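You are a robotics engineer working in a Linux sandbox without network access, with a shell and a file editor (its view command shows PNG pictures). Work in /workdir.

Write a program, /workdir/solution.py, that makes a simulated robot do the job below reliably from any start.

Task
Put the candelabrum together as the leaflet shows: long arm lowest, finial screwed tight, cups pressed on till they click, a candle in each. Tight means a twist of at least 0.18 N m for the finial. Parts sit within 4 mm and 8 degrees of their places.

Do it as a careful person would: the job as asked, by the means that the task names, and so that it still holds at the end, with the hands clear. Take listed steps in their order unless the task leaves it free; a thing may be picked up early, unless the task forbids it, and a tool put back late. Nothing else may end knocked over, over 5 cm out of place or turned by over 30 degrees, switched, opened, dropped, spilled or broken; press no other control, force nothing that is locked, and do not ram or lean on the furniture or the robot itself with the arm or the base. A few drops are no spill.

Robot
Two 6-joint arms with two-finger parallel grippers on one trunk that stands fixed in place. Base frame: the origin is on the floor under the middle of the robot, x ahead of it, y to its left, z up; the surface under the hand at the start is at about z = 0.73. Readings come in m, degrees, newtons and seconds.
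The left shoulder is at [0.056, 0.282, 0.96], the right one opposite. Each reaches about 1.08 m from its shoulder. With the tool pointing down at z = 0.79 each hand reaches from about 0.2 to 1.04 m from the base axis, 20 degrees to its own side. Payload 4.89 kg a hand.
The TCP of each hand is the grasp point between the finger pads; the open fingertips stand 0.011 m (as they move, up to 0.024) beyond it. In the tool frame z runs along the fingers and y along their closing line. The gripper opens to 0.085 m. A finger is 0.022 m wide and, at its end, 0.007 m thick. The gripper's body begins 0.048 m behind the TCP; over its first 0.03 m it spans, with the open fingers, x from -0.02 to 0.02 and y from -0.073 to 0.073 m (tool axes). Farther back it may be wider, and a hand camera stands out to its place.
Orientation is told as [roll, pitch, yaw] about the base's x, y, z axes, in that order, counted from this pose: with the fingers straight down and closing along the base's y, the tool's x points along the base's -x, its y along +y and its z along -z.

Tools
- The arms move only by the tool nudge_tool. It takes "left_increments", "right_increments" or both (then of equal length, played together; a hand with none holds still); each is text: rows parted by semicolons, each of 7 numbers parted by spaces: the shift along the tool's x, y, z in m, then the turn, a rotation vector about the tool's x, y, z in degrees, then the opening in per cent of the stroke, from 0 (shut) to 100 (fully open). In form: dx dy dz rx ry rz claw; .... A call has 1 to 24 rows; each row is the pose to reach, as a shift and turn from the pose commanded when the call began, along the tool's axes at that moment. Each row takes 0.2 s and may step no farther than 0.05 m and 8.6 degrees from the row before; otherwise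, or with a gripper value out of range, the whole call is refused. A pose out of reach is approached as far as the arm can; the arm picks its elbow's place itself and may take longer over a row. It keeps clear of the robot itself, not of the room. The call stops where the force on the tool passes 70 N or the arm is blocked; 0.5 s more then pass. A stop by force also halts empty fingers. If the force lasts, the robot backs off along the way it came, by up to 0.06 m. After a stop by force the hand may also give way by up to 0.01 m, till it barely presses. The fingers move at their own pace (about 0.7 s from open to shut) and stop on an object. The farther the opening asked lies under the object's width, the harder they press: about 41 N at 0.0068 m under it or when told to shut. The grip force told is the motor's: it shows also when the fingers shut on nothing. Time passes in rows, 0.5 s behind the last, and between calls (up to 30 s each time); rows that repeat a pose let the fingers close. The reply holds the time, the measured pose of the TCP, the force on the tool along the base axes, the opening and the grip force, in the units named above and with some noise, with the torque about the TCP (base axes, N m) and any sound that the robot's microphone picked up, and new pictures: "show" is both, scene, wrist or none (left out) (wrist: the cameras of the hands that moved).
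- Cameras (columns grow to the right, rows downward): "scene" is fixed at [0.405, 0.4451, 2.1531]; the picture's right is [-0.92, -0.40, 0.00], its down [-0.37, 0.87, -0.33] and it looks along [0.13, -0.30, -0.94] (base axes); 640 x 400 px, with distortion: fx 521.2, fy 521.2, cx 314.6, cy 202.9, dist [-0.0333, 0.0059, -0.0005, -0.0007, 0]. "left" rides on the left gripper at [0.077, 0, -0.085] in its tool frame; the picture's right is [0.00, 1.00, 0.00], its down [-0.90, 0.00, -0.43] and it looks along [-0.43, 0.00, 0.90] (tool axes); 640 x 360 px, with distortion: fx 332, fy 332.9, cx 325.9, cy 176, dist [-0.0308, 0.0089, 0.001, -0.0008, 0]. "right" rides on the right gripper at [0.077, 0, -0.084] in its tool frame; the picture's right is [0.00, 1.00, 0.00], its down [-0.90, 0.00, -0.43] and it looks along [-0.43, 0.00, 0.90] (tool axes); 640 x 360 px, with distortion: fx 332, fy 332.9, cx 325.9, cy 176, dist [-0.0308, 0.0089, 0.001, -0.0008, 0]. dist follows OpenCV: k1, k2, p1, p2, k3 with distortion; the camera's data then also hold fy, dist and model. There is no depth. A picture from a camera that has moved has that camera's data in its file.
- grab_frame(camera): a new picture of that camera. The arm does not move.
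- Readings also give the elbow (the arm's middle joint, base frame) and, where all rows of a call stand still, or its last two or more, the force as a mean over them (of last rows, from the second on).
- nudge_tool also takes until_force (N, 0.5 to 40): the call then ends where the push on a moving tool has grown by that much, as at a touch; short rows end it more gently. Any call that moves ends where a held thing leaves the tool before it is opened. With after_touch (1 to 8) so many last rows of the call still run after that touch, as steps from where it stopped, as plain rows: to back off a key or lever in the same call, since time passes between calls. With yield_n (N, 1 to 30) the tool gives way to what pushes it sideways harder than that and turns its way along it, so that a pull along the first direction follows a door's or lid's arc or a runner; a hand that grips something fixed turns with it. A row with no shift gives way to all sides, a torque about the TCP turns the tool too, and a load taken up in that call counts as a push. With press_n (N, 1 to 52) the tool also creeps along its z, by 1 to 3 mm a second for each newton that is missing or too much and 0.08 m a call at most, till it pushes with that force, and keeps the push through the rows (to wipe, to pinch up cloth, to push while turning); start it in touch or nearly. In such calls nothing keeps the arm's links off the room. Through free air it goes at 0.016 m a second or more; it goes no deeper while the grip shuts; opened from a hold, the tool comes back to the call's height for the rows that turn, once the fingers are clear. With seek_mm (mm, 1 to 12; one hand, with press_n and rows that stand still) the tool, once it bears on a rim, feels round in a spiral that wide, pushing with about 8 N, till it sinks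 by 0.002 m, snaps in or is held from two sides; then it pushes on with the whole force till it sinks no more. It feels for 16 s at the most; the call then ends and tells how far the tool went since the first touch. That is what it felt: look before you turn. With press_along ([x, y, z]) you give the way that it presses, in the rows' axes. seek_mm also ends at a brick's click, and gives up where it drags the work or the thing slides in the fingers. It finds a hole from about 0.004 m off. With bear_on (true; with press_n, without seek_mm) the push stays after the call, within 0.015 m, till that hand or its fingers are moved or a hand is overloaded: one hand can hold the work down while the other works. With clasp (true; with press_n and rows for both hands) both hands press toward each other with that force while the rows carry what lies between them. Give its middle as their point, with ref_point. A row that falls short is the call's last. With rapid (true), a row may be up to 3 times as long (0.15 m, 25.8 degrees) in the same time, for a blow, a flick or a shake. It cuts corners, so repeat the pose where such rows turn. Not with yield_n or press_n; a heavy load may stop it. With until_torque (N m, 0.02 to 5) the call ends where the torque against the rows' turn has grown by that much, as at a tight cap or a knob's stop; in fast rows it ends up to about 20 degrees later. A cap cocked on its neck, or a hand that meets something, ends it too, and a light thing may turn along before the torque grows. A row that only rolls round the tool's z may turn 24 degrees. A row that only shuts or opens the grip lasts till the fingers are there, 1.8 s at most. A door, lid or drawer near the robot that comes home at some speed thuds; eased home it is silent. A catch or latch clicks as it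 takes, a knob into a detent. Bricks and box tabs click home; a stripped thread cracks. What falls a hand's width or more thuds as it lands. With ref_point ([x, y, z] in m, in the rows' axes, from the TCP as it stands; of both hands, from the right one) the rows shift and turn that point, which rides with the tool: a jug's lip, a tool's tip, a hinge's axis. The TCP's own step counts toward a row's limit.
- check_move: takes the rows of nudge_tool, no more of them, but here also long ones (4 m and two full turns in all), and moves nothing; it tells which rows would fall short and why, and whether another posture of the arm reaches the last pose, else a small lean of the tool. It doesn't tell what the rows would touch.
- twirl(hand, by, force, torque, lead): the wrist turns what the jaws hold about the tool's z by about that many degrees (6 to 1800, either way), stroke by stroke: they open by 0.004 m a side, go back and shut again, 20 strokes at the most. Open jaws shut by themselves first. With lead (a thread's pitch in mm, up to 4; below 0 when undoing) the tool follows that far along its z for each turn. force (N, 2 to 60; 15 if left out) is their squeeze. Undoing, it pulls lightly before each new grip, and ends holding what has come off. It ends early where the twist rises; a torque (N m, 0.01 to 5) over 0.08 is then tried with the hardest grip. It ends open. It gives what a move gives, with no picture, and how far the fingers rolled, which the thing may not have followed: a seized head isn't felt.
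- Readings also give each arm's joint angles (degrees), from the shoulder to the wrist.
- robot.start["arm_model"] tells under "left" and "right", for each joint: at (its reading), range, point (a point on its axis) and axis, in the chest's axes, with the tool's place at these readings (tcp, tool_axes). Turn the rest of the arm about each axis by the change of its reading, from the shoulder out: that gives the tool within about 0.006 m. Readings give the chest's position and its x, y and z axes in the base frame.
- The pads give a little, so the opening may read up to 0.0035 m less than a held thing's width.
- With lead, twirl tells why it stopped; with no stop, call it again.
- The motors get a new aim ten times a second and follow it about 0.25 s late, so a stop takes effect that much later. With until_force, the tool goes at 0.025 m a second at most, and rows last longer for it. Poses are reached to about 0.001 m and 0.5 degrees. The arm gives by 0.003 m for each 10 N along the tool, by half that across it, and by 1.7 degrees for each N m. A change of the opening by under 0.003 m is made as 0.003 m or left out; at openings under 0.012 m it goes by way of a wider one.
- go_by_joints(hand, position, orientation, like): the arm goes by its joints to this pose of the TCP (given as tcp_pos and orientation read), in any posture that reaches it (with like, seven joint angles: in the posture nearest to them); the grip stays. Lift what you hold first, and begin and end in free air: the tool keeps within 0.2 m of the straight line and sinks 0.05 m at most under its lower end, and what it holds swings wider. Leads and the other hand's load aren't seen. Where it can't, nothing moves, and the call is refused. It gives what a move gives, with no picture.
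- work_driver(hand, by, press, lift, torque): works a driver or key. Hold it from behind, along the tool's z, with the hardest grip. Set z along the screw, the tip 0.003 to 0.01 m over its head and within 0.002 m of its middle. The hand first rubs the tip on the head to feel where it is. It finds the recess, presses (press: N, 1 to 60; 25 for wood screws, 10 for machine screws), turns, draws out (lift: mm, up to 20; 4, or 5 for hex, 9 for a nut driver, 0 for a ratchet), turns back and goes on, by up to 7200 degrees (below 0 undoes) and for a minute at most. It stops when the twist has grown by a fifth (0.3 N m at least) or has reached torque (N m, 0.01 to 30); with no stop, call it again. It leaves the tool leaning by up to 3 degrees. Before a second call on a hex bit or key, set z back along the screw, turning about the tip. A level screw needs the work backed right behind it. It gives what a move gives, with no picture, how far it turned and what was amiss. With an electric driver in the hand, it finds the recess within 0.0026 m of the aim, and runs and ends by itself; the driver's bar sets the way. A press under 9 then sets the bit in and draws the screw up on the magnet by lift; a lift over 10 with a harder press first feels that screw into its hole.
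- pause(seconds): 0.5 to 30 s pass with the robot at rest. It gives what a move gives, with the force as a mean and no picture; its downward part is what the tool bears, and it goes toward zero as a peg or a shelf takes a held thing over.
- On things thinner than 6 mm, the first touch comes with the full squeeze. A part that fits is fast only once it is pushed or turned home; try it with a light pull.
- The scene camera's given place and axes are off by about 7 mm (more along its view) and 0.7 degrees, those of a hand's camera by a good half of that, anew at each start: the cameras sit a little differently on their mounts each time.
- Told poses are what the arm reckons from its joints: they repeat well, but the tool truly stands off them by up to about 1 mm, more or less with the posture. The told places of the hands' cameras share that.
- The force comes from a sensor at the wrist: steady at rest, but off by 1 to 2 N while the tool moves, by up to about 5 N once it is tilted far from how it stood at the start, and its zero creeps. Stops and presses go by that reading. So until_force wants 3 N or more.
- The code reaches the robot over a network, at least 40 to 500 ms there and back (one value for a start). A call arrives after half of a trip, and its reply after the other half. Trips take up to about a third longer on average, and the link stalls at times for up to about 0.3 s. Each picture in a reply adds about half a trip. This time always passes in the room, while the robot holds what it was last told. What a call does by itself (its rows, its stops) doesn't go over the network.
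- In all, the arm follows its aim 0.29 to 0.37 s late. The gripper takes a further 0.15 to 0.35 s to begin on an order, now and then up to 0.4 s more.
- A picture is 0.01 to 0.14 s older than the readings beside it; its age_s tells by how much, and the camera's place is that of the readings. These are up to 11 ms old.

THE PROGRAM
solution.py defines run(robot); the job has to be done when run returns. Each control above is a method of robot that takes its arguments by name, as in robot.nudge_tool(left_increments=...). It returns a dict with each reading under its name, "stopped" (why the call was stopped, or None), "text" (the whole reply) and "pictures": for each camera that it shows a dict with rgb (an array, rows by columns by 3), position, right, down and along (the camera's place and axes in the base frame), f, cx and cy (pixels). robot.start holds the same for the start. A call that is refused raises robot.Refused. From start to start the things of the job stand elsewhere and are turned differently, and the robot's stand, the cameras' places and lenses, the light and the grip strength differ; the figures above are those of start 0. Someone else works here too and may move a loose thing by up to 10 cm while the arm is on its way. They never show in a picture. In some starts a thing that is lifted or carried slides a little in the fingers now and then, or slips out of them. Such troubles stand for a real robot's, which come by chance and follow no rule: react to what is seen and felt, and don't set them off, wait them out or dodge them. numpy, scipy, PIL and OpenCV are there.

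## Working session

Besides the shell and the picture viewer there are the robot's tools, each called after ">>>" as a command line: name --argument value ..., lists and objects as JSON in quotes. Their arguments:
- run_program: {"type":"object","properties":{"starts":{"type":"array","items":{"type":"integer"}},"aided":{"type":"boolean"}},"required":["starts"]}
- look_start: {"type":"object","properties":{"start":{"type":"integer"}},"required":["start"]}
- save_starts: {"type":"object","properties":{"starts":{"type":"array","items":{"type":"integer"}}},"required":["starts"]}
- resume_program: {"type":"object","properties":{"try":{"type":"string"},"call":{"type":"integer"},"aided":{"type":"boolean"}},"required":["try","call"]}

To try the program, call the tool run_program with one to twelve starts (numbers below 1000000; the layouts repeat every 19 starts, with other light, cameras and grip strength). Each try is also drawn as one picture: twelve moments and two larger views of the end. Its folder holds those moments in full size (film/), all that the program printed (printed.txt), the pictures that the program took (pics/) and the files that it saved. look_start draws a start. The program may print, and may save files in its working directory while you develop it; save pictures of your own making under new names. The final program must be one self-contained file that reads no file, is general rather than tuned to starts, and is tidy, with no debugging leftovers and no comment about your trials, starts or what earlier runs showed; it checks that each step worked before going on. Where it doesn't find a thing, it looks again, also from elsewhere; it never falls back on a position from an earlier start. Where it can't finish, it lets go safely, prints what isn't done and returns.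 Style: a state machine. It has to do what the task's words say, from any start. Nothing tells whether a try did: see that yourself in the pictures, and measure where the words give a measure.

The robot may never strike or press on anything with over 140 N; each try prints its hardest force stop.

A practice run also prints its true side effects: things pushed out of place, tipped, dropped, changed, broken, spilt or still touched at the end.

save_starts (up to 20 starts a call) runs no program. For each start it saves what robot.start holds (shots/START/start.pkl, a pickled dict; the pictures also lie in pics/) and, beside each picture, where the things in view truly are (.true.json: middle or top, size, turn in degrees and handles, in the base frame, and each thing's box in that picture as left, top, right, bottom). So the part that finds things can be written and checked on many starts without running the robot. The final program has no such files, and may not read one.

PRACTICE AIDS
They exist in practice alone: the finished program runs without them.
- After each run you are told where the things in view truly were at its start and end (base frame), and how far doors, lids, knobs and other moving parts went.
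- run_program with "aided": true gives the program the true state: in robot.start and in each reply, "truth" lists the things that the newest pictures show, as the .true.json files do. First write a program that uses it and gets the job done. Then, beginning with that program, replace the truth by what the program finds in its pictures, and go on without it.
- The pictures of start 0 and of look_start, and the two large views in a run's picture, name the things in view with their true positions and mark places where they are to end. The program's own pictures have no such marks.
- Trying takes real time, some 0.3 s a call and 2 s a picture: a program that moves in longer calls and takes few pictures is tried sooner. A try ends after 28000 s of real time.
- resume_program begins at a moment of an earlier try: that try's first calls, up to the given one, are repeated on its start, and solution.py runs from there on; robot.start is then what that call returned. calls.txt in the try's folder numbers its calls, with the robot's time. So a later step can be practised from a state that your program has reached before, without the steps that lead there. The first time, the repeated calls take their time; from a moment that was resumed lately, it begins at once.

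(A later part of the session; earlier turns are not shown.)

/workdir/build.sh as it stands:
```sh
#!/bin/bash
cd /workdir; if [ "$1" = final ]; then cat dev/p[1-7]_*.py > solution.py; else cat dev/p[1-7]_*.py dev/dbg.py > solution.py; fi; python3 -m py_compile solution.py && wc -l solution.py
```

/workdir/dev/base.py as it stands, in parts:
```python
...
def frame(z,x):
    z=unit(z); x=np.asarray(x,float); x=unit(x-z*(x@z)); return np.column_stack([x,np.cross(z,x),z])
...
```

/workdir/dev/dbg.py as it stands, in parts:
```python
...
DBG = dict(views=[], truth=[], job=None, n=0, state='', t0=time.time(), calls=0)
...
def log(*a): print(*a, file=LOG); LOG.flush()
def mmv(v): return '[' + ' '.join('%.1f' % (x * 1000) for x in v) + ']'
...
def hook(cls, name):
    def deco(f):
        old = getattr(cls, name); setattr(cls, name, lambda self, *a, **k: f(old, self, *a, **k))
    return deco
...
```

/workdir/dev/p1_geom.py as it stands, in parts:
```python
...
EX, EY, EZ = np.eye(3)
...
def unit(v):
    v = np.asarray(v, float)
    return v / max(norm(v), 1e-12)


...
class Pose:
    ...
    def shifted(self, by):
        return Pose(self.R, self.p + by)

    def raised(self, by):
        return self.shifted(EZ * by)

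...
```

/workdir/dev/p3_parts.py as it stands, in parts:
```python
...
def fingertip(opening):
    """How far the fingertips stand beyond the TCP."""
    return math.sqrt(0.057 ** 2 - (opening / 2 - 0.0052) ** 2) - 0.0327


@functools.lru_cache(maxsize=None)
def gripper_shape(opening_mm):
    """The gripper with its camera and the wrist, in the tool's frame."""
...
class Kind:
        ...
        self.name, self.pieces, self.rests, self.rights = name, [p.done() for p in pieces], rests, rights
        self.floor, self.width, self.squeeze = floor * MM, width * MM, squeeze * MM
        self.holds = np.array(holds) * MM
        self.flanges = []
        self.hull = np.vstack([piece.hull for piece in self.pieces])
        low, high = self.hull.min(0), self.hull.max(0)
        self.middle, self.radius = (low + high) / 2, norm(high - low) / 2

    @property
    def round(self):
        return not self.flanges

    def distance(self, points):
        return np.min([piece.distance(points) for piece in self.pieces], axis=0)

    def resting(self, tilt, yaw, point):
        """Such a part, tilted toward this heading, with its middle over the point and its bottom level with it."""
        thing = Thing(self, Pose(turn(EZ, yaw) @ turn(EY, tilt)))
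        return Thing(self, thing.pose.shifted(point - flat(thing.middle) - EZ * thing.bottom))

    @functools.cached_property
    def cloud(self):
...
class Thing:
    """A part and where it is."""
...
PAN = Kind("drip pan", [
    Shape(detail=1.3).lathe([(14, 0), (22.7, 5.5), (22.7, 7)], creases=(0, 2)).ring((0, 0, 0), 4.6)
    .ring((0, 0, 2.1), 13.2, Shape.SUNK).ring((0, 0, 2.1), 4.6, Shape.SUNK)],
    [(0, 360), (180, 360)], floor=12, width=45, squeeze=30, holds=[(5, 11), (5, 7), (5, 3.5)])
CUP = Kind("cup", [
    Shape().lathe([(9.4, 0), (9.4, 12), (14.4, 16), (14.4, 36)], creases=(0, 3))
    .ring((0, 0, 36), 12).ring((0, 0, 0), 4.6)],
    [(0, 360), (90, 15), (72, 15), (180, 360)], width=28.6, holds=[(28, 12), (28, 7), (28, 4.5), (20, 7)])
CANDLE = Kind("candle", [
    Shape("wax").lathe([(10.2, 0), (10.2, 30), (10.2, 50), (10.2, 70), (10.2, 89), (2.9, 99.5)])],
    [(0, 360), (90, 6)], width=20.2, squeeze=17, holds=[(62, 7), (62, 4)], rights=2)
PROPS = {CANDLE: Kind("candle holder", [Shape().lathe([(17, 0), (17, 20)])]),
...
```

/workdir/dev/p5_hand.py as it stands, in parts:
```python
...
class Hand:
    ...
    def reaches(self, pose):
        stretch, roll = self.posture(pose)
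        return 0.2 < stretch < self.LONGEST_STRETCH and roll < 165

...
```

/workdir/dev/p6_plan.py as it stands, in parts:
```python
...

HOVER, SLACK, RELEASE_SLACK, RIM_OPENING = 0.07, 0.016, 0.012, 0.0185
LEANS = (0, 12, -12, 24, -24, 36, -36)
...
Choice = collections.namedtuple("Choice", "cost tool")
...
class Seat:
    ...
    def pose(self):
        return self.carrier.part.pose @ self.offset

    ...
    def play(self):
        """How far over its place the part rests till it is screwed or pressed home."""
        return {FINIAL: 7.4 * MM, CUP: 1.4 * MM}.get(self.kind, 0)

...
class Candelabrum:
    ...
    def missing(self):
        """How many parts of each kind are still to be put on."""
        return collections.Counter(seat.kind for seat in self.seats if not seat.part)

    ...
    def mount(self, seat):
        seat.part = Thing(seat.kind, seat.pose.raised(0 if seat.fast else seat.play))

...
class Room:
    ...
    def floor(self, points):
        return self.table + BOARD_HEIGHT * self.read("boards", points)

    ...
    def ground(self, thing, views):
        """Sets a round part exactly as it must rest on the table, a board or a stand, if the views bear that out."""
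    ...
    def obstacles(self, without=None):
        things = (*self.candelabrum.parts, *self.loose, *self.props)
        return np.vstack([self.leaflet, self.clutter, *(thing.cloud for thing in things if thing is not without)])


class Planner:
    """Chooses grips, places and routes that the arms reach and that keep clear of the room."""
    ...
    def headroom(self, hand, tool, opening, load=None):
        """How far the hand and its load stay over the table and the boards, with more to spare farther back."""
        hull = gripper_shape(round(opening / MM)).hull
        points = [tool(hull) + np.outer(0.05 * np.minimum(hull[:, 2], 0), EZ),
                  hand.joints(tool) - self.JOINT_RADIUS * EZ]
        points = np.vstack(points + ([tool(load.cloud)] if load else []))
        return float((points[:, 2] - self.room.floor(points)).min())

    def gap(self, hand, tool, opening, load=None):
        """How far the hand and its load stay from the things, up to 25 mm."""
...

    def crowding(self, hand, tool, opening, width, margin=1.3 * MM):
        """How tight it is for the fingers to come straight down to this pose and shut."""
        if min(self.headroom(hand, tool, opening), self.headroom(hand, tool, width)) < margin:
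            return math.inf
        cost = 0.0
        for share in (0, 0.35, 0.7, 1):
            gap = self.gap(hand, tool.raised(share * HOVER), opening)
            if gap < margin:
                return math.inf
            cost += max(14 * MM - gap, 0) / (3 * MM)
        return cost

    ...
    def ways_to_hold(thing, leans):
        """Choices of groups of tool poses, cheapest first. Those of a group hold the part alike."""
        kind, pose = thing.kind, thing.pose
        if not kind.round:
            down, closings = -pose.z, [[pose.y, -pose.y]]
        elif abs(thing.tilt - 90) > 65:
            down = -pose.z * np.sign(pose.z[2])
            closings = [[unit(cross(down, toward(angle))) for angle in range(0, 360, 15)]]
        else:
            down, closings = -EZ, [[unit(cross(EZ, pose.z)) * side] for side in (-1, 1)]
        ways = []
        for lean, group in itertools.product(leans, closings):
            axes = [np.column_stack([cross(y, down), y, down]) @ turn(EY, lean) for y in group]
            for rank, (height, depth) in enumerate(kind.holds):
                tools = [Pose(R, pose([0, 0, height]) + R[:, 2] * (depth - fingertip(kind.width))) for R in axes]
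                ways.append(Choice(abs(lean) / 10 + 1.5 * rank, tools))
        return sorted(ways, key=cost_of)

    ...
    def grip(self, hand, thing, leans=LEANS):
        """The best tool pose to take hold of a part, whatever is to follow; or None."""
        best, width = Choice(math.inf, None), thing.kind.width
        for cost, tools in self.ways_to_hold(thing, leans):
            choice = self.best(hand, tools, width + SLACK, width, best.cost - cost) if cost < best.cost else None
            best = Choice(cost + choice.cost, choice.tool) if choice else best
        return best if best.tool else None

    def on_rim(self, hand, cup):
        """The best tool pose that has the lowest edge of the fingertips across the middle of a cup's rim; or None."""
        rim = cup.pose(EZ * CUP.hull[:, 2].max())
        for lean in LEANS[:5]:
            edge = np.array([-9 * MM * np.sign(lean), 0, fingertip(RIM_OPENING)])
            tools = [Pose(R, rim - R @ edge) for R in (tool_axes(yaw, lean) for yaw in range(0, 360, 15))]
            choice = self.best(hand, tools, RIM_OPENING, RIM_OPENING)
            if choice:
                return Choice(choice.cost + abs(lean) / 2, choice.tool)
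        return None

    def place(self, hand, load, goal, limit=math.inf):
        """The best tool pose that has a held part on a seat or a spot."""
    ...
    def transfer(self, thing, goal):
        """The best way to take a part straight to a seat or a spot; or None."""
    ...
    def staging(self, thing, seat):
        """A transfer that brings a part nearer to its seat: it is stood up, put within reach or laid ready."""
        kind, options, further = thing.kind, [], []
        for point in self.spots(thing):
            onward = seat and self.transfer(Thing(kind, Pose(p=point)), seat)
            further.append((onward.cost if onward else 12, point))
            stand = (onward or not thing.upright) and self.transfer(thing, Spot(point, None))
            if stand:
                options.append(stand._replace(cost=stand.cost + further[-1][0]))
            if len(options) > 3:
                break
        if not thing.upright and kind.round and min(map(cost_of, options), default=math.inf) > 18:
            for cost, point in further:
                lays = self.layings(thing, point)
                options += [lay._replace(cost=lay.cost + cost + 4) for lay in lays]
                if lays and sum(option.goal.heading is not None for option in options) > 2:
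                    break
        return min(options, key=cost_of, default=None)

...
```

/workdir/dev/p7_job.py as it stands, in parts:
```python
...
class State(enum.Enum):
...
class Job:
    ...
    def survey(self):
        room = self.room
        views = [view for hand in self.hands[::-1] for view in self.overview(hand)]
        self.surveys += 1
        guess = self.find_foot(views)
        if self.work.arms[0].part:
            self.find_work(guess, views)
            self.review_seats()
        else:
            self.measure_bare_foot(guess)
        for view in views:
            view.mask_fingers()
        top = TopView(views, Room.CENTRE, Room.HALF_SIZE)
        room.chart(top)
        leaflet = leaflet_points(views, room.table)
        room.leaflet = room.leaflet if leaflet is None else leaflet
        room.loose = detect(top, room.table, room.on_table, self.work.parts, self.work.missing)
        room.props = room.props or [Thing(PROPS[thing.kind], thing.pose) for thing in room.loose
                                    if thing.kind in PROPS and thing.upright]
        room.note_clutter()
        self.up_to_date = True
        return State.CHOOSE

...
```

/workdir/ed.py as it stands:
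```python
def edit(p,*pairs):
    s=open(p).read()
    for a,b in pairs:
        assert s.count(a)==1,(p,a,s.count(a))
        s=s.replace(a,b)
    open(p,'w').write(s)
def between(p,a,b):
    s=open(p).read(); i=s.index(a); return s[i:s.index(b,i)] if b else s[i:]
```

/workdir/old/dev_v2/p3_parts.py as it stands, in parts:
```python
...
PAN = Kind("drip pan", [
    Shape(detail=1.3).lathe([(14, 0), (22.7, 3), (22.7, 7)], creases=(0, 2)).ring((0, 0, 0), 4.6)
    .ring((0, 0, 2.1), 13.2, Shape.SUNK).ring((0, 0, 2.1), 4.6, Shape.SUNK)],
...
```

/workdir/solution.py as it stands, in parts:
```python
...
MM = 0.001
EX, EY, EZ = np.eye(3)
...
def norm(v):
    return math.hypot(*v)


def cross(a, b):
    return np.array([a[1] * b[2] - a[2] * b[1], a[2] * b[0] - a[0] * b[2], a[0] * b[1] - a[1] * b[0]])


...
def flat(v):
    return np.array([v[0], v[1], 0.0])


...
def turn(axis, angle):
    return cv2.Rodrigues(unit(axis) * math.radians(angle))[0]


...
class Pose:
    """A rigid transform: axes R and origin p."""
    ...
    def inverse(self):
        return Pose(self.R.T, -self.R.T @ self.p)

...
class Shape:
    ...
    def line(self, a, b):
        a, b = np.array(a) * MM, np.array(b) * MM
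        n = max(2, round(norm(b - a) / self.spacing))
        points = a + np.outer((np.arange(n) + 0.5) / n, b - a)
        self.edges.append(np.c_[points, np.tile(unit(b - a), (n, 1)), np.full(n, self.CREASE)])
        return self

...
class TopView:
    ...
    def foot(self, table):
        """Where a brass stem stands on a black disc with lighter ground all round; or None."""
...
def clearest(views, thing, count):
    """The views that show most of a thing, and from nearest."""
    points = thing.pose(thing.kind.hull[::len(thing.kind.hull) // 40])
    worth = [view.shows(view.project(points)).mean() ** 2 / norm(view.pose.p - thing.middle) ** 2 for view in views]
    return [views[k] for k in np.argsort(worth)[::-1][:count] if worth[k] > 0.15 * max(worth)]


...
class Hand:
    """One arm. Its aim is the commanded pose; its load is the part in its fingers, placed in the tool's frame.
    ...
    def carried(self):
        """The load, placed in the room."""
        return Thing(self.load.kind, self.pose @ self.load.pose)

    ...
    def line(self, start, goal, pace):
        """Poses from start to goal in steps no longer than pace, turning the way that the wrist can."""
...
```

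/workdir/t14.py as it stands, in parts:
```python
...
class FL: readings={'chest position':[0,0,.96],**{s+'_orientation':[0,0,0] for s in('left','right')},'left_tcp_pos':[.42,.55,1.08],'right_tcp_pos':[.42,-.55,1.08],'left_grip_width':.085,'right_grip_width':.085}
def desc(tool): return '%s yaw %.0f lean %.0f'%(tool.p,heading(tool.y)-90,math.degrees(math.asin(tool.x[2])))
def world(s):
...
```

View /workdir/v/a.png

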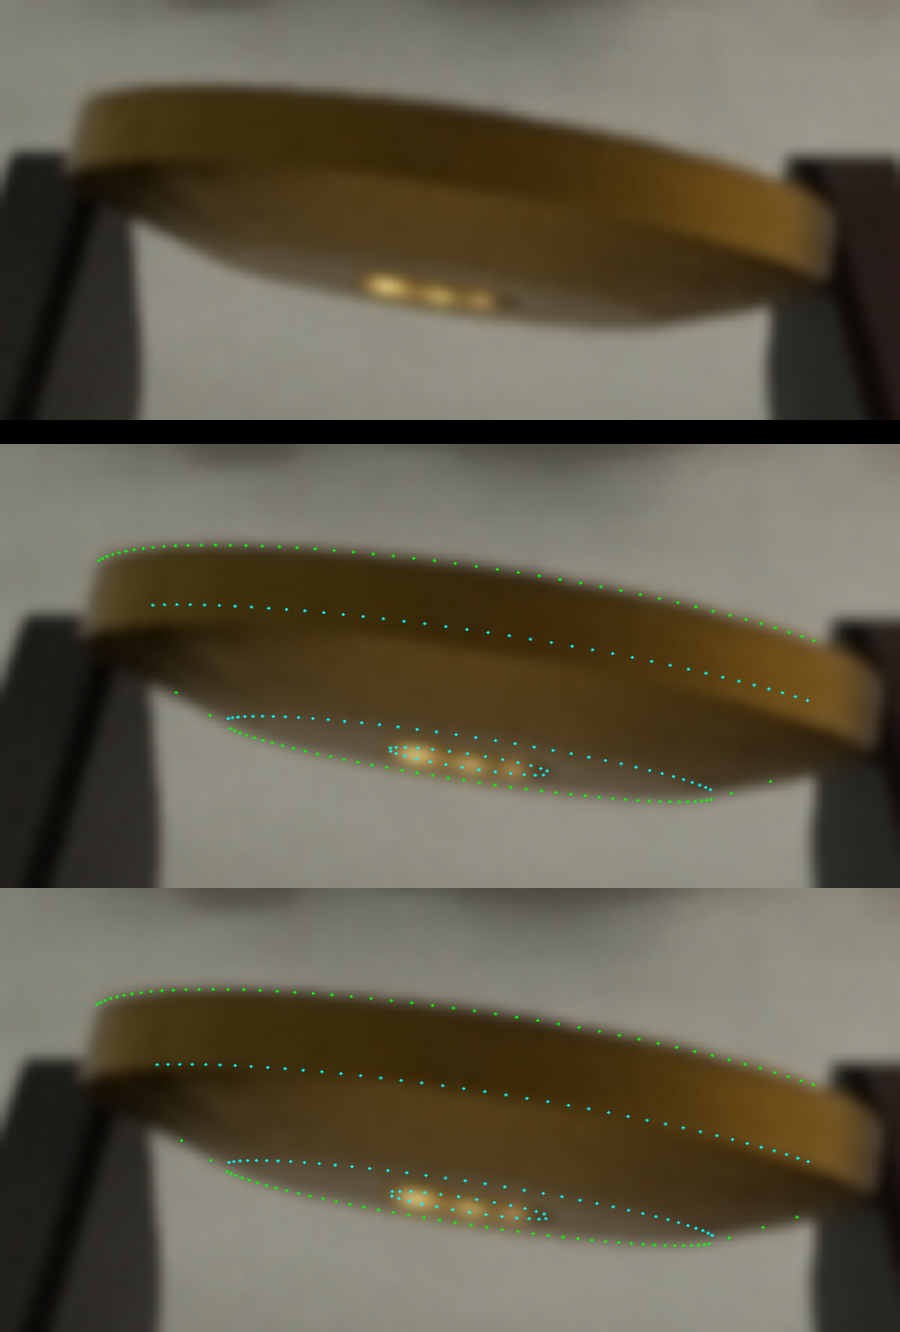

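```bash
cd /workdir && python3 - <<'E'
from ed import *
edit('dev/p3_parts.py',("(22.7, 5.5), (22.7, 7)","(22.7, 3), (22.7, 7)"),
("holds=[(5, 11), (5, 7), (5, 3.5)])","holds=[(5, 11), (5, 7)], rights=98)"),
("holds=[(62, 7), (62, 4)], rights=2)","holds=[(62, 7), (62, 4)], rights=5)"),
('''@functools.lru_cache(maxsize=None)
def gripper_shape''','''def fingertip_edge(opening, lean):
    """The middle between the fingertips' lowest points when the tool leans so, in the tool's frame."""
    return np.array([-0.0105 * np.sign(lean), 0, fingertip(opening)])


@functools.lru_cache(maxsize=None)
def gripper_shape'''),
('''    def distance(self, points):
        return np.min([piece''','''    @property
    def can_lie(self):
        return any(tilt == 90 for tilt, _ in self.rests)

    def distance(self, points):
        return np.min([piece'''))
edit('dev/p6_plan.py',
(between('dev/p6_plan.py','        ways = []\n','        return sorted(ways'),'''        ways, centre = [], pose([0, 0, kind.holds[0, 0]])
        to_floor = ((thing.cloud - centre) @ down).max()
        for lean, group in itertools.product(leans, closings):
            axes = [np.column_stack([cross(y, down), y, down]) @ turn(EY, lean) for y in group]
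            holds = [(pose([0, 0, height]), EZ * (fingertip(kind.width) - depth)) for height, depth in kind.holds]
            if kind.round and to_floor < 0.012:
                holds.append((centre + down * (to_floor - PINCH_CLEARANCE), fingertip_edge(kind.width, lean)))
            for rank, (on_part, on_tool) in enumerate(holds):
                ways.append(Choice(abs(lean) / 10 + 1.5 * rank, [Pose(R, on_part - R @ on_tool) for R in axes]))
'''),
('''        """Choices of groups of tool poses, cheapest first. Those of a group hold the part alike."""''',
 '''        """Choices of groups of tool poses, cheapest first. Those of a group hold the part alike.

        A low part may also be pinched with the very edge of the fingertips just over what it lies on."""'''),
("HOVER, SLACK, RELEASE_SLACK, RIM_OPENING = 0.07, 0.016, 0.012, 0.0185","HOVER, SLACK, RELEASE_SLACK, RIM_OPENING, PINCH_CLEARANCE = 0.07, 0.016, 0.012, 0.0185, 0.001"),
("            edge = np.array([-9 * MM * np.sign(lean), 0, fingertip(RIM_OPENING)])\n","            edge = fingertip_edge(RIM_OPENING, lean)\n"),
("if not thing.upright and kind.round and min(","if not thing.upright and kind.can_lie and min("),
('''    def crowding(self, hand, tool, opening, width, margin=1.3 * MM):''','''    def crowding(self, hand, tool, opening, width, margin=1.3 * MM):'''),
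("self.headroom(hand, tool, width)) < margin:","self.headroom(hand, tool, width)) < margin - 0.8 * MM:"),
)
edit('dev/p7_job.py',
("        room.props = room.props or","        for thing in room.loose:\n            room.ground(thing, clearest(views, thing, 4))\n        room.props = room.props or"))
E
cat >> dev/dbg.py <<'E'
DROPS = {}
@hook(Job, 'carry')
def _(old, self):
    k = self.transfer.hand.load.kind.name; DBG['drop'] = 0
    if DROPS.get(k) and self.transfer.thing is not None:
        DBG['drop'] = DROPS[k].pop(0)
    try: return old(self)
    finally: DBG['drop'] = 0
@hook(Hand, 'go')
def _(old, self, goal, pace, **k):
    if DBG.get('drop') and self.load and norm(flat(goal.p - self.aim.p)) > 0.03:
        poses = self.line(self.aim, goal, pace); n = int(DBG['drop'] * len(poses)); DBG['drop'] = 0
        if n: old(self, poses[n - 1], pace)
        log('   FORCED DROP at', mmv(self.carried.middle)); self.opening = self.width + 0.008
        self.play(poses[n:n + 4])
    return old(self, goal, pace, **k)
E
./build.sh; cat > dev/e15.py <<'E'

DROPS = {'drip pan': [0, 0.1, 0, 0, 0.15], 'cup': [0, 0.3]}
@hook(Job, 'choose')
def _(old, self):
    if self.work.missing[CUP] < 3: return State.FINISH
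    return old(self)
E
python3 mkresume.py 021_start229 490 >> solution.py; cat dev/e15.py >> solution.py; python3 -m py_compile solution.py
cat > t15.py <<'E'
from t14 import *
room=world(105); hands=[Hand(FL,x) for x in('left','right')]; C=room.candelabrum
for st in C.stages[:3]: C.mount(st[0])
print(C.foot.part.pose.p)
for kind,tilt,seat in ((PAN,180,C.stages[3][0]),(PAN,0,C.stages[3][0]),(CUP,180,C.cups[0]),(CANDLE,90,None)):
  for pt in ([.47,.0,room.table],[.6,-.5,room.table],[.8,-.4,room.table]):
    if kind is CANDLE:
        for s in C.cups: C.mount(s)
        seat=C.stages[5][0]
    t=kind.resting(tilt,30,np.array(pt)); room.loose.append(t); t0=time.time()
    P=Planner(room,hands,t); tr=(t.upright and P.transfer(t,seat)) or P.staging(t,seat); room.loose.remove(t)
    if not tr: print(kind.name,tilt,pt,'NONE'); continue
    load=Thing(kind,tr.pick.inverse()@t.pose); pl=P.place(tr.hand,load,tr.goal)
    print(kind.name,tilt,pt,tr.hand.side,'%.1f'%tr.cost,desc(tr.pick),'room %.1f'%(1000*P.headroom(tr.hand,tr.pick,kind.width)),'->',getattr(tr.goal,'heading','seat'),desc(pl.tool),'%.1fs'%(time.time()-t0))
E
OMP_NUM_THREADS=1 python3 t15.py
```

```text
2110 solution.py
[ 0.54  -0.075  0.73 ]
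drip pan 180 [0.47, 0.0, 0.73] right 59.8 [0.461 0.009 0.751] yaw -225 lean 58 room 0.6 -> None [ 0.421 -0.18   0.763] yaw 0 lean -38 5.9s
drip pan 180 [0.6, -0.5, 0.73] right 59.4 [ 0.6   -0.513  0.751] yaw -90 lean 58 room 0.6 -> None [ 0.507 -0.526  0.763] yaw -45 lean -38 1.1s
drip pan 180 [0.8, -0.4, 0.73] right 60.0 [ 0.803 -0.412  0.751] yaw -75 lean 58 room 0.6 -> None [ 0.701 -0.54   0.763] yaw 0 lean -38 1.2s
drip pan 0 [0.47, 0.0, 0.73] left 13.2 [0.466 0.001 0.755] yaw -15 lean -36 room 0.7 -> seat [ 0.607 -0.151  0.859] yaw -33 lean -36 2.0s
drip pan 0 [0.6, -0.5, 0.73] right 4.4 [ 0.6   -0.5    0.753] yaw 45 lean 0 room 1.0 -> seat [ 0.611 -0.153  0.857] yaw 12 lean 0 0.2s
drip pan 0 [0.8, -0.4, 0.73] right 4.5 [ 0.8   -0.4    0.753] yaw -60 lean 0 room 1.0 -> seat [ 0.611 -0.153  0.857] yaw 12 lean 0 0.2s
cup 180 [0.47, 0.0, 0.73] right 35.2 [0.46  0.01  0.755] yaw -225 lean 58 room 3.0 -> 90 [ 0.76  -0.127  0.758] yaw 90 lean -32 25.6s
cup 180 [0.6, -0.5, 0.73] right 31.4 [ 0.592 -0.505  0.759] yaw 30 lean -36 room 3.9 -> 150 [ 0.61  -0.546  0.754] yaw -30 lean 54 5.7s
cup 180 [0.8, -0.4, 0.73] right 32.7 [ 0.804 -0.414  0.755] yaw -75 lean 58 room 3.0 -> 270 [ 0.78  -0.493  0.758] yaw -90 lean -32 4.8s
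candle 90 [0.47, 0.0, 0.73] NONE
candle 90 [0.6, -0.5, 0.73] right 25.4 [ 0.608 -0.496  0.757] yaw -150 lean 12 room 1.1 -> 150 [ 0.592 -0.536  0.757] yaw -30 lean 12 7.5s
candle 90 [0.8, -0.4, 0.73] NONE
```

```bash
cd /workdir && cat > t16.py <<'E'
# Monte Carlo: can a dropped part be gripped at all?
from t14 import *
rng=np.random.default_rng(int(sys.argv[1])); res=collections.defaultdict(list)
for s in map(int,sys.argv[2:]):
  for kind,tilts,upto in ((PAN,(180,0),3),(CUP,(90,180),4),(CANDLE,(90,),5)):
    room=world(s); hands=[Hand(FL,x) for x in('left','right')]; C=room.candelabrum
    for st in C.stages[:upto]:
        for seat in st: C.mount(seat); room.loose.remove(next(t for t in room.loose if t.kind is seat.kind))
    for seat in C.stages[upto][:2]: C.mount(seat); room.loose.remove(next(t for t in room.loose if t.kind is seat.kind))
    src=next(t for t in room.loose if t.kind is kind); room.loose.remove(src); seat=C.stages[upto][2]
    for tilt in tilts:
      n=0
      while n<6:
        f=rng.uniform(); p=flat(src.middle*(1-f)+seat.pose.p*f)+np.r_[rng.normal(0,.04,2),0]
        t=kind.resting(tilt,rng.uniform(0,360),p); fl=room.floor(t.cloud)
        if np.ptp(fl)>1e-3: continue
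        t.pose=t.pose.raised(fl[0])
        if cdist(t.cloud,room.obstacles()).min()<3*MM or norm(flat(p-C.foot.part.pose.p))<.07: continue
        n+=1; P=Planner(room,hands); g=[P.grip(h,t,(*LEANS,48,58)) for h in hands]
        c=min([x.cost for x in g if x],default=99); res[kind.name,tilt].append((c,norm(flat(p-C.foot.part.pose.p))))
for k,v in res.items():
    v=np.array(v); print(k,len(v),'none',(v[:,0]==99).sum(),'at',np.round(v[v[:,0]==99,1],2),'median cost %.1f'%np.median(v[:,0]))
E
(OMP_NUM_THREADS=1 timeout 560 python3 t16.py 1 100 101 102 103 104 105 > /tmp/a.txt 2>&1 & OMP_NUM_THREADS=1 timeout 560 python3 t16.py 2 106 108 109 111 112 114 > /tmp/b.txt 2>&1; wait; cat /tmp/a.txt /tmp/b.txt | cut -c1-260)
```

```text
('drip pan', 180) 36 none 2 at [0.09 0.1 ] median cost 5.9
('drip pan', 0) 36 none 0 at [] median cost 3.9
('cup', 90) 36 none 10 at [0.13 0.11 0.09 0.12 0.15 0.09 0.11 0.11 0.11 0.1 ] median cost 7.4
('cup', 180) 36 none 3 at [0.1  0.09 0.09] median cost 3.1
('candle', 90) 36 none 10 at [0.08 0.16 0.11 0.09 0.11 0.11 0.13 0.16 0.13 0.11] median cost 2.0
('drip pan', 180) 36 none 0 at [] median cost 3.6
('drip pan', 0) 36 none 1 at [0.1] median cost 3.6
('cup', 90) 36 none 11 at [0.13 0.09 0.24 0.19 0.13 0.18 0.29 0.28 0.13 0.12 0.1 ] median cost 9.5
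('cup', 180) 36 none 8 at [0.08 0.11 0.12 0.09 0.09 0.08 0.09 0.09] median cost 6.1
('candle', 90) 36 none 11 at [0.33 0.09 0.09 0.11 0.09 0.09 0.1  0.14 0.09 0.12 0.12] median cost 6.8
```

>>> resume_program --try "021_start229" --call 490 --aided true

```text
start 229: the program ran to its end; ended at 1794 s after 641 calls; force stops 0; side effects: none; picture: runs/023_start229/film.png
truly, at the start (base frame, m): candelabrum foot middle [0.571, -0.087, 0.785], turned -16.0 degrees; long arm middle [0.658, 0.134, 0.761], turned -75.0 degrees; short arm middle [0.558, 0.383, 0.765], turned 95.0 degrees; drip pan middle [0.476, 0.331, 0.751], turned -88.0 degrees; dinner candle middle [0.475, -0.385, 0.788], turned -87.0 degrees; drip pan middle [0.478, 0.265, 0.751], turned -88.0 degrees; dinner candle middle [0.532, -0.382, 0.788], turned -87.0 degrees; drip pan middle [0.481, 0.2, 0.751], turned -88.0 degrees; dinner candle middle [0.589, -0.378, 0.788], turned -87.0 degrees; drip pan middle [0.484, 0.134, 0.751], turned -88.0 degrees; dinner candle middle [0.646, -0.375, 0.788], turned -87.0 degrees; finial middle [0.489, -0.222, 0.751], turned -137.0 degrees; candle cup middle [0.451, -0.296, 0.752], turned -24.0 degrees; candle cup middle [0.503, -0.272, 0.752], turned -86.0 degrees; candle cup middle [0.625, -0.289, 0.752], turned 76.0 degrees; candle cup middle [0.752, -0.276, 0.744], turned 106.0 degrees
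truly, at the end (base frame, m): candelabrum foot middle [0.57, -0.087, 0.785], turned -16.0 degrees; long arm middle [0.57, -0.087, 0.823], turned -105.0 degrees; short arm middle [0.57, -0.087, 0.842], turned -16.0 degrees; drip pan middle [0.542, -0.188, 0.837], turned -124.0 degrees; dinner candle middle [0.475, -0.385, 0.788], turned -86.0 degrees; drip pan middle [0.505, -0.068, 0.861], turned 12.0 degrees; dinner candle middle [0.532, -0.382, 0.788], turned -87.0 degrees; drip pan middle [0.598, 0.014, 0.837], turned -66.0 degrees; dinner candle middle [0.589, -0.378, 0.788], turned -87.0 degrees; drip pan middle [0.636, -0.106, 0.861], turned -79.0 degrees; dinner candle middle [0.646, -0.375, 0.788], turned -87.0 degrees; finial middle [0.57, -0.087, 0.848], turned 79.0 degrees; candle cup middle [0.596, -0.291, 0.752], turned 18.0 degrees; candle cup middle [0.598, 0.014, 0.855], turned -167.0 degrees; candle cup middle [0.629, -0.29, 0.752], turned 85.0 degrees; candle cup middle [0.635, -0.105, 0.879], turned 118.0 degrees
Trouble in the step 'bring it over its goal': the drip pan slipped out of the right hand.
Trouble in the step 'bring it over its goal': the cup slipped out of the right hand.
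Not done: 2 x cup not put on; 2 x cup not made fast; 4 x candle not put on.
```

```bash
cd /workdir && grep -v -E "follow|shows .* (on|EMPTY) |^(CARRY|APPROACH|INSERT|SET_DOWN|RECOVER)" runs/023_start229/log.txt | cut -c1-200 | head -70
```

```text
SURVEY #0 t=865 cpu=0
   v2 seen cup 0.88 [752.9 -275.2 744.5] tilt 90  -> 
   v15 seen drip pan 0.83 [475.9 331.3 751.6] tilt 0  -> 
   v5 seen cup 0.80 [626.1 -288.3 752.5] tilt 90  -> 
   v15 seen cup 0.79 [451.6 -296.2 752.5] tilt 90  -> 
   v0 seen candle 0.78 [533.1 -381.5 787.9] tilt 0  -> 
   v15 seen cup 0.74 [504.2 -272.0 752.5] tilt 90  -> 
   v6 seen candle 0.74 [476.1 -385.0 787.9] tilt 0  -> 
   v0 seen candle 0.71 [590.0 -378.0 787.9] tilt 0  -> 
   v14 seen drip pan 0.68 [490.8 -2.9 733.6] tilt 180  -> 
   v0 seen candle 0.65 [646.8 -374.4 787.9] tilt 0  -> 
   found [('cup', 0.88, 90), ('drip pan', 0.83, 0), ('cup', 0.8, 90), ('cup', 0.79, 90), ('candle', 0.78, 0), ('cup', 0.74, 90), ('candle', 0.74, 0), ('candle', 0.71, 0), ('drip pan', 0.68, 180), ('ca
PLAN drip pan tilt 0 left cost 1.0 [475.9 331.3 763.7] yaw 0 lean 0 -> seat [543.1 -187.7 834.3]
   v25 seen drip pan 0.88 [476.0 331.4 751.6] tilt 0  -> 
   v26 load same 0.00 score 0.90 moved [-0.2 0.0 -0.2] 0.1 deg 
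   v27 load same 0.97 score 0.90 moved [0.0 0.0 0.0] 0.0 deg 
   v28 load same 0.78 score 0.90 moved [0.0 0.0 0.0] 0.0 deg 
   v29 load same 0.87 score 0.90 moved [0.0 0.0 0.0] 0.0 deg 
   touch above goal 4.8 lat [0.0 -0.1] [-1.2, -0.4, 0.5]
PLAN drip pan tilt 180 right cost 59.7 [490.8 9.8 751.5] yaw 90 lean 58 -> ('[440.0 -100.0 730.1]', None)
   v32 seen drip pan 0.71 [490.6 -2.5 733.6] tilt 180  -> 
   v33 load same 0.00 score 0.65 moved [-0.2 -0.3 0.6] 0.1 deg err [0.4 1.1 -0.9] tilt 180/180
   v34 load same 0.71 score 0.65 moved [0.0 0.0 0.0] 0.0 deg err [0.6 0.9 -0.9] tilt 180/180
   FORCED DROP at [486.3 -13.4 904.3]
   >> #160 nudge_tool ['heard: thud']
!! TROUBLE #160 v35 CARRY the drip pan slipped out of the right hand
SURVEY #163 t=1104 cpu=16
   v42 seen cup 0.89 [753.0 -275.4 744.5] tilt 90 err [1.0 0.6 0.6] tilt 89/90 -> err [1.0 0.6 0.5] tilt 90/90
   v40 seen cup 0.78 [626.1 -288.2 752.5] tilt 90 err [1.0 0.7 1.0] tilt 90/90 -> err [1.1 0.8 0.5] tilt 90/90
   v36 seen cup 0.75 [504.6 -272.1 752.5] tilt 90 err [1.4 -0.1 1.1] tilt 89/90 -> err [1.6 -0.1 0.5] tilt 90/90
   v41 seen candle 0.74 [476.1 -384.8 787.9] tilt 0 err [-112.8 -6.8 1.0] tilt 1/0 -> err [-112.9 -6.8 -0.1] tilt 0/0
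   v35 seen cup 0.73 [451.9 -296.0 752.5] tilt 90 err [0.9 0.1 0.6] tilt 91/90 -> err [0.9 0.0 0.5] tilt 90/90
   v35 seen candle 0.72 [533.2 -381.4 787.9] tilt 0 err [-55.7 -3.5 1.2] tilt 1/0 -> err [-55.8 -3.4 -0.1] tilt 0/0
   v40 seen candle 0.70 [590.0 -378.0 787.9] tilt 0 err [1.0 0.0 1.1] tilt 0/0 -> err [1.0 0.0 -0.1] tilt 0/0
   v50 seen drip pan 0.69 [490.4 1.9 733.6] tilt 180 err [0.3 0.4 4.6] tilt 173/180 -> err [0.4 0.9 0.6] tilt 180/180
   v35 seen candle 0.66 [646.8 -374.1 787.9] tilt 0 err [0.9 0.5 0.6] tilt 1/0 -> err [0.8 0.9 -0.1] tilt 0/0
   found [('cup', 0.89, 90), ('cup', 0.78, 90), ('cup', 0.75, 90), ('candle', 0.74, 0), ('cup', 0.73, 90), ('candle', 0.72, 0), ('candle', 0.7, 0), ('drip pan', 0.69, 180), ('candle', 0.66, 0)] table 
PLAN drip pan tilt 180 right cost 59.7 [490.4 14.7 751.5] yaw 90 lean 58 -> ('[440.0 -140.0 730.1]', None)
   v60 seen drip pan 0.70 [490.2 2.4 733.6] tilt 180 err [0.6 0.9 0.3] tilt 174/180 -> err [0.2 1.4 0.6] tilt 180/180
   v61 load same 0.00 score 0.64 moved [-0.3 -0.3 0.6] 0.1 deg err [0.2 1.0 -0.9] tilt 180/180
   v62 load same 0.73 score 0.64 moved [0.0 0.0 0.0] 0.0 deg err [0.3 0.9 0.1] tilt 180/180
   v63 load same 0.64 score 0.64 moved [0.0 0.0 0.0] 0.0 deg err [1.0 -0.6 0.7] tilt 84/84
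   touch above goal 7.5 lat [-0.1 0.1] [0.7, 0.6, -1.2]
PLAN drip pan tilt 0 right cost 3.9 [436.6 -139.0 752.7] yaw 15 lean 0 -> seat [505.4 -67.7 858.4]
   v65 seen drip pan 0.87 [419.0 -131.9 733.6] tilt 0 err [0.9 0.1 2.0] tilt 7/0 -> err [1.0 0.1 0.6] tilt 0/0
PLAN drip pan tilt 0 right cost 3.9 [419.0 -131.9 752.7] yaw 15 lean 0 -> seat [505.4 -67.7 858.4]
   v67 seen drip pan 0.88 [418.9 -132.1 733.6] tilt 0 err [1.1 -0.1 1.0] tilt 7/0 -> err [0.9 -0.1 0.6] tilt 0/0
   v68 load same 0.00 score 0.93 moved [0.2 -0.1 -0.2] 0.1 deg err [0.7 0.7 -0.2] tilt 0/0
   v69 load same 0.99 score 0.93 moved [0.0 0.0 0.0] 0.0 deg err [0.8 0.7 0.8] tilt 0/0
   v70 load same 0.98 score 0.93 moved [0.0 0.0 0.0] 0.0 deg err [0.5 0.8 -0.1] tilt 0/0
   v71 load same 0.97 score 0.93 moved [0.0 0.0 0.0] 0.0 deg err [0.5 0.4 0.3] tilt 0/0
   touch above goal 5.0 lat [0.3 0.4] [0.2, 0.3, -0.1]
PLAN cup tilt 90 right cost 18.6 [762.6 -272.7 756.1] yaw 16 lean 0 -> ('[760.0 -400.0 730.1]', 300)
   v74 seen cup 0.84 [752.7 -275.5 744.5] tilt 90 err [0.9 0.6 0.2] tilt 89/90 -> err [0.7 0.5 0.5] tilt 90/90
   v75 load same 0.00 score 0.86 moved [0.4 0.0 -0.3] 0.1 deg err [0.2 0.7 0.8] tilt 90/90
   v76 load same 0.93 score 0.86 moved [0.0 0.0 0.0] 0.0 deg err [0.9 0.5 0.5] tilt 90/90
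   v77 load same 0.96 score 0.86 moved [0.0 0.0 0.0] 0.0 deg err [-0.0 -0.2 0.9] tilt 90/90
   touch above goal 8.4 lat [0.2 -0.0] [1.0, -0.2, 0.2]
PLAN cup tilt 90 right cost 17.5 [447.7 -305.1 764.1] yaw 66 lean 0 -> ('[540.0 -500.0 730.1]', 150)
   v79 seen cup 0.76 [451.9 -295.7 752.5] tilt 90 err [1.1 0.5 0.4] tilt 91/90 -> err [0.9 0.3 0.5] tilt 90/90
   v80 load same 0.00 score 0.73 moved [0.2 -0.1 -0.4] 0.1 deg err [0.2 0.9 0.9] tilt 90/90
   v81 load same 0.91 score 0.73 moved [0.0 0.0 0.0] 0.0 deg err [0.5 0.9 0.7] tilt 90/90
   FORCED DROP at [474.6 -342.0 872.7]
   >> #391 nudge_tool ['heard: thud']
!! TROUBLE #391 v82 CARRY the cup slipped out of the right hand
SURVEY #394 t=1442 cpu=49
   v86 seen cup 0.88 [760.7 -399.8 744.5] tilt 90 err [1.6 0.3 1.0] tilt 90/90 -> err [1.7 0.2 0.5] tilt 90/90
   v89 seen cup 0.73 [504.2 -272.0 752.5] tilt 90 err [1.4 -0.0 0.6] tilt 91/90 -> err [1.2 0.0 0.5] tilt 90/90
   v87 seen candle 0.71 [590.1 -378.0 787.9] tilt 0 err [1.0 0.0 0.3] tilt 1/0 -> err [1.1 0.0 -0.1] tilt 0/0
   v88 seen candle 0.70 [533.1 -381.4 787.9] tilt 0 err [-55.9 -3.4 0.4] tilt 0/0 -> err [-55.9 -3.4 -0.1] tilt 0/0
```

```bash
cd /workdir && cat > t17.py <<'E'
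from t14 import *
rng=np.random.default_rng(int(sys.argv[1])); res=collections.defaultdict(list)
def feasible(P,hands,t,heights,skews,along,slack=SLACK,rolls=(0,)):
    k=t.kind; z=t.pose.z
    for h,skew,side,lean,roll in itertools.product(heights,skews,(1,-1),(*LEANS,48,58),rolls):
        y=turn(EZ,skew)@unit(cross(EZ,z))*side; R=np.column_stack([cross(y,-EZ),y,-EZ])@turn(EX,roll)@turn(EY,lean)
        w=k.width if abs(skew)<60 else .036
        c=t.pose([0,0,h*MM]); tool=Pose(R,c-EZ*(.004 if k is CUP else .007)-R@fingertip_edge(w,lean))
        for hand in hands:
            if not(hand.reaches(tool) and hand.reaches(tool.raised(HOVER))): continue
            if P.headroom(hand,tool,w+slack)<-.003*(roll!=0): continue
            d=-tool.z if along else EZ
            if all(P.gap(hand,tool.shifted(d*s*HOVER),w+slack)>1.3*MM for s in(0,.35,.7,1)): return True
    return False
for s in map(int,sys.argv[2:]):
  for kind,tilts,upto in ((CUP,(90,),4),(CANDLE,(90,),5)):
    room=world(s); hands=[Hand(FL,x) for x in('left','right')]; C=room.candelabrum
    for st in C.stages[:upto]:
        for seat in st: C.mount(seat); room.loose.remove(next(t for t in room.loose if t.kind is seat.kind))
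    for seat in C.stages[upto][:2]: C.mount(seat); room.loose.remove(next(t for t in room.loose if t.kind is seat.kind))
    src=next(t for t in room.loose if t.kind is kind); room.loose.remove(src); seat=C.stages[upto][2]
    for tilt in tilts:
      n=0
      while n<10:
        f=rng.uniform(); p=flat(src.middle*(1-f)+seat.pose.p*f)+np.r_[rng.normal(0,.04,2),0]
        t=kind.resting(tilt,rng.uniform(0,360),p); fl=room.floor(t.cloud)
        if np.ptp(fl)>1e-3: continue
        t.pose=t.pose.raised(fl[0])
        if cdist(t.cloud,room.obstacles()).min()<3*MM or norm(flat(p-C.foot.part.pose.p))<.07: continue
        n+=1; P=Planner(room,hands); H=[28] if kind is CUP else [62]; H2=[28] if kind is CUP else [62,82,38,15]
        b=feasible(P,hands,t,H,(0,),False)
        res[kind.name].append([b]+[b or feasible(P,hands,t,*a) for a in ((H,(0,),False,.008),(H2,(0,),False),(H2,(0,20,-20),False),(H2,(0,),True),(H2,(0,20,-20),True),(H2,(0,20,-20,90) if kind is CUP else (0,35,-35),False),(H2,(0,),False,SLACK,(20,-20)))])
for k,v in res.items(): print(k,len(v),'fail: base,slack8,holds,skew20,along,skew+along,skew+end,roll',(~np.array(v)).sum(0))
E
(OMP_NUM_THREADS=1 timeout 560 python3 t17.py 1 100 101 102 103 104 105 > /tmp/a.txt 2>&1 & OMP_NUM_THREADS=1 timeout 560 python3 t17.py 2 106 108 109 111 112 114 > /tmp/b.txt 2>&1; wait; cat /tmp/a.txt /tmp/b.txt | cut -c1-260)
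```

```text
cup 60 fail: base,slack8,holds,skew20,along,skew+along,skew+end,roll [21 21 21 14 10  3  7 15]
candle 60 fail: base,slack8,holds,skew20,along,skew+along,skew+end,roll [12 12  5  4  4  1  3 12]
cup 60 fail: base,slack8,holds,skew20,along,skew+along,skew+end,roll [9 9 9 7 7 6 4 6]
candle 60 fail: base,slack8,holds,skew20,along,skew+along,skew+end,roll [18 18 11  5 10  3  1 18]
```

```bash
cd /workdir && python3 - <<'E'
from ed import *
edit('dev/p6_plan.py',
('''        ways, centre = [], pose([0, 0, kind.holds[0, 0]])
        to_floor = ((thing.cloud - centre) @ down).max()
''','''        ways, floor = [], (thing.cloud @ down).max()
        centres = [pose([0, 0, height]) for height in dict.fromkeys(kind.holds[:, 0])]
        pinches = [centre + down * (floor - centre @ down - PINCH_CLEARANCE) for centre in centres
                   if kind.round and floor - centre @ down < 0.012]
'''),
('''            if kind.round and to_floor < 0.012:
                holds.append((centre + down * (to_floor - PINCH_CLEARANCE), fingertip_edge(kind.width, lean)))
''','''            holds += [(point, fingertip_edge(kind.width, lean)) for point in pinches]
'''))
edit('dev/p3_parts.py',("holds=[(62, 7), (62, 4)]","holds=[(62, 7), (80, 7), (38, 7)]"))
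E
OMP_NUM_THREADS=1 python3 t14.py 112 -v | cut -c1-200; grep -n -B12 "TROUBLE #815" runs/021_start220/log.txt | cut -c1-200; grep -E "PLAN|TROUBLE" runs/021_start220/log.txt | head -24 | tail -14 | cut -c1-170
```

```text
long arm tilt 0 right cost 4.6 [0.771 0.111 0.755] yaw 81 lean 0 -> None [ 0.601 -0.102  0.826] yaw 55 lean 0 0.2s
finial tilt 113 right cost 24.3 [ 0.457 -0.37   0.759] yaw 74 lean 12 -> 150 [ 0.533 -0.547  0.758] yaw -30 lean 35 3.2s
finial tilt 90 right cost 12.6 [ 0.516 -0.538  0.758] yaw -30 lean -36 -> None [ 0.52  -0.553  0.755] yaw -90 lean 54 0.3s
cup tilt 89 right cost 14.4 [ 0.798 -0.277  0.753] yaw -86 lean 58 -> None [ 0.812 -0.36   0.772] yaw 0 lean -31 0.7s
cup tilt 93 right cost 17.6 [ 0.524 -0.267  0.763] yaw -92 lean 48 -> None [ 0.512 -0.535  0.772] yaw -30 lean -38 0.8s
112 7s loR:5 shL:4 fiRl:24 fiRu:13 fiR:1 drL:1 drL:1 drL:1 drL:1 cuR:3 cuR:2 cuRu:14 cuR:1 cuRu:18 cuR:1 caR:1 caR:1 caR:1 caR:1
179-   shows drip pan on 0.83 
180-   shows drip pan on 0.69 
181-   shows drip pan on 0.84 
182-   shows cup on 0.81 
183-   shows cup EMPTY 0.26 
184-   shows cup on 0.85 
185-   shows cup EMPTY 0.25 
186-   shows candle EMPTY 0.07 
187-   shows candle EMPTY 0.11 
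188-   found [('cup', 0.81, 74), ('cup', 0.78, 89), ('candle', 0.69, 1), ('candle', 0.67, 0), ('candle', 0.65, 1), ('candle', 0.61, 1)] table 0.7297 [805.1 0.8 729.2]
189-PLAN cup tilt 89 right cost 28.6 [881.9 -143.8 757.9] yaw 106 lean -24 -> ('[640.0 -80.0 729.7]', 180)
190-APPROACH #810 t=1263 cpu=88
191:!! TROUBLE #815 v144 APPROACH there is no clear way for the right hand
PLAN cup tilt 72 right cost 13.7 [903.7 -289.6 758.2] yaw 146 lean -12 -> ('[740.0 -460.0 729.7]', None)
PLAN cup tilt 0 right cost 1.4 [740.9 -460.8 769.3] yaw -15 lean 0 -> seat [841.6 -98.0 836.2]
PLAN cup tilt 92 right cost 26.8 [881.5 -144.0 757.7] yaw 105 lean -24 -> ('[620.0 -60.0 729.7]', 300)
!! TROUBLE #722 v119 APPROACH there is no clear way for the right hand
PLAN cup tilt 89 right cost 28.6 [881.9 -143.8 757.9] yaw 106 lean -24 -> ('[640.0 -80.0 729.7]', 180)
!! TROUBLE #815 v144 APPROACH there is no clear way for the right hand
PLAN cup tilt 75 left cost 18.5 [756.8 -123.2 760.6] yaw -51 lean -24 -> ('[620.0 0.0 729.7]', None)
PLAN cup tilt 0 left cost 1.4 [620.1 0.3 769.3] yaw -30 lean 0 -> seat [768.7 99.3 835.4]
!! TROUBLE #978 v178 CHOOSE no cup is in sight
PLAN cup tilt 79 right cost 28.1 [880.2 -141.2 760.7] yaw -84 lean 12 -> ('[640.0 -80.0 729.7]', 210)
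PLAN cup tilt 90 right cost 31.8 [880.5 -137.7 760.3] yaw -76 lean 0 -> ('[640.0 -80.0 729.7]', 210)
PLAN cup tilt 90 right cost 13.0 [622.8 -89.7 757.3] yaw 30 lean -36 -> ('[640.0 -80.0 729.7]', None)
PLAN cup tilt 0 right cost 1.3 [640.1 -80.1 769.3] yaw 15 lean 0 -> seat [741.1 -22.3 859.4]
!! TROUBLE #1251 v222 PRESS the cup is out of reach on its seat
```

```bash
cd /workdir && ./build.sh && OMP_NUM_THREADS=1 python3 t15.py | cut -c1-170; cat > summ.sh <<'E'
#!/bin/bash
for d in /workdir/runs/$1*; do echo "$(basename $d): plans $(grep -c ^PLAN $d/log.txt) $(grep -E '^[A-Z]+ #' $d/log.txt | tail -1) | $(tail -1 $d/printed.txt | cut -c1-150)"; grep TROUBLE $d/log.txt | cut -c1-130 | head -${2:-6}; done
E
chmod +x summ.sh
```

```text
2111 solution.py
[ 0.54  -0.075  0.73 ]
drip pan 180 [0.47, 0.0, 0.73] right 59.8 [0.461 0.009 0.751] yaw -225 lean 58 room 0.6 -> None [ 0.421 -0.18   0.763] yaw 0 lean -38 5.0s
drip pan 180 [0.6, -0.5, 0.73] right 59.4 [ 0.6   -0.513  0.751] yaw -90 lean 58 room 0.6 -> None [ 0.507 -0.526  0.763] yaw -45 lean -38 1.0s
drip pan 180 [0.8, -0.4, 0.73] right 60.0 [ 0.803 -0.412  0.751] yaw -75 lean 58 room 0.6 -> None [ 0.701 -0.54   0.763] yaw 0 lean -38 1.0s
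drip pan 0 [0.47, 0.0, 0.73] left 13.2 [0.466 0.001 0.755] yaw -15 lean -36 room 0.7 -> seat [ 0.607 -0.151  0.859] yaw -33 lean -36 1.8s
drip pan 0 [0.6, -0.5, 0.73] right 4.4 [ 0.6   -0.5    0.753] yaw 45 lean 0 room 1.0 -> seat [ 0.611 -0.153  0.857] yaw 12 lean 0 0.2s
drip pan 0 [0.8, -0.4, 0.73] right 4.5 [ 0.8   -0.4    0.753] yaw -60 lean 0 room 1.0 -> seat [ 0.611 -0.153  0.857] yaw 12 lean 0 0.1s
cup 180 [0.47, 0.0, 0.73] right 35.2 [0.46  0.01  0.755] yaw -225 lean 58 room 3.0 -> 90 [ 0.76  -0.127  0.758] yaw 90 lean -32 22.5s
cup 180 [0.6, -0.5, 0.73] right 31.4 [ 0.592 -0.505  0.759] yaw 30 lean -36 room 3.9 -> 150 [ 0.61  -0.546  0.754] yaw -30 lean 54 5.3s
cup 180 [0.8, -0.4, 0.73] right 32.7 [ 0.804 -0.414  0.755] yaw -75 lean 58 room 3.0 -> 270 [ 0.78  -0.493  0.758] yaw -90 lean -32 4.5s
candle 90 [0.47, 0.0, 0.73] right 45.9 [ 0.455 -0.009  0.757] yaw 30 lean -36 room 0.7 -> 90 [ 0.76  -0.137  0.757] yaw 90 lean -36 26.5s
candle 90 [0.6, -0.5, 0.73] right 25.0 [ 0.59  -0.506  0.757] yaw -150 lean 0 room 3.2 -> 150 [ 0.61  -0.546  0.757] yaw -30 lean 0 12.3s
candle 90 [0.8, -0.4, 0.73] right 33.7 [ 0.831 -0.382  0.757] yaw 30 lean -12 room 0.9 -> 270 [ 0.78  -0.536  0.757] yaw -90 lean -12 6.4s
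```

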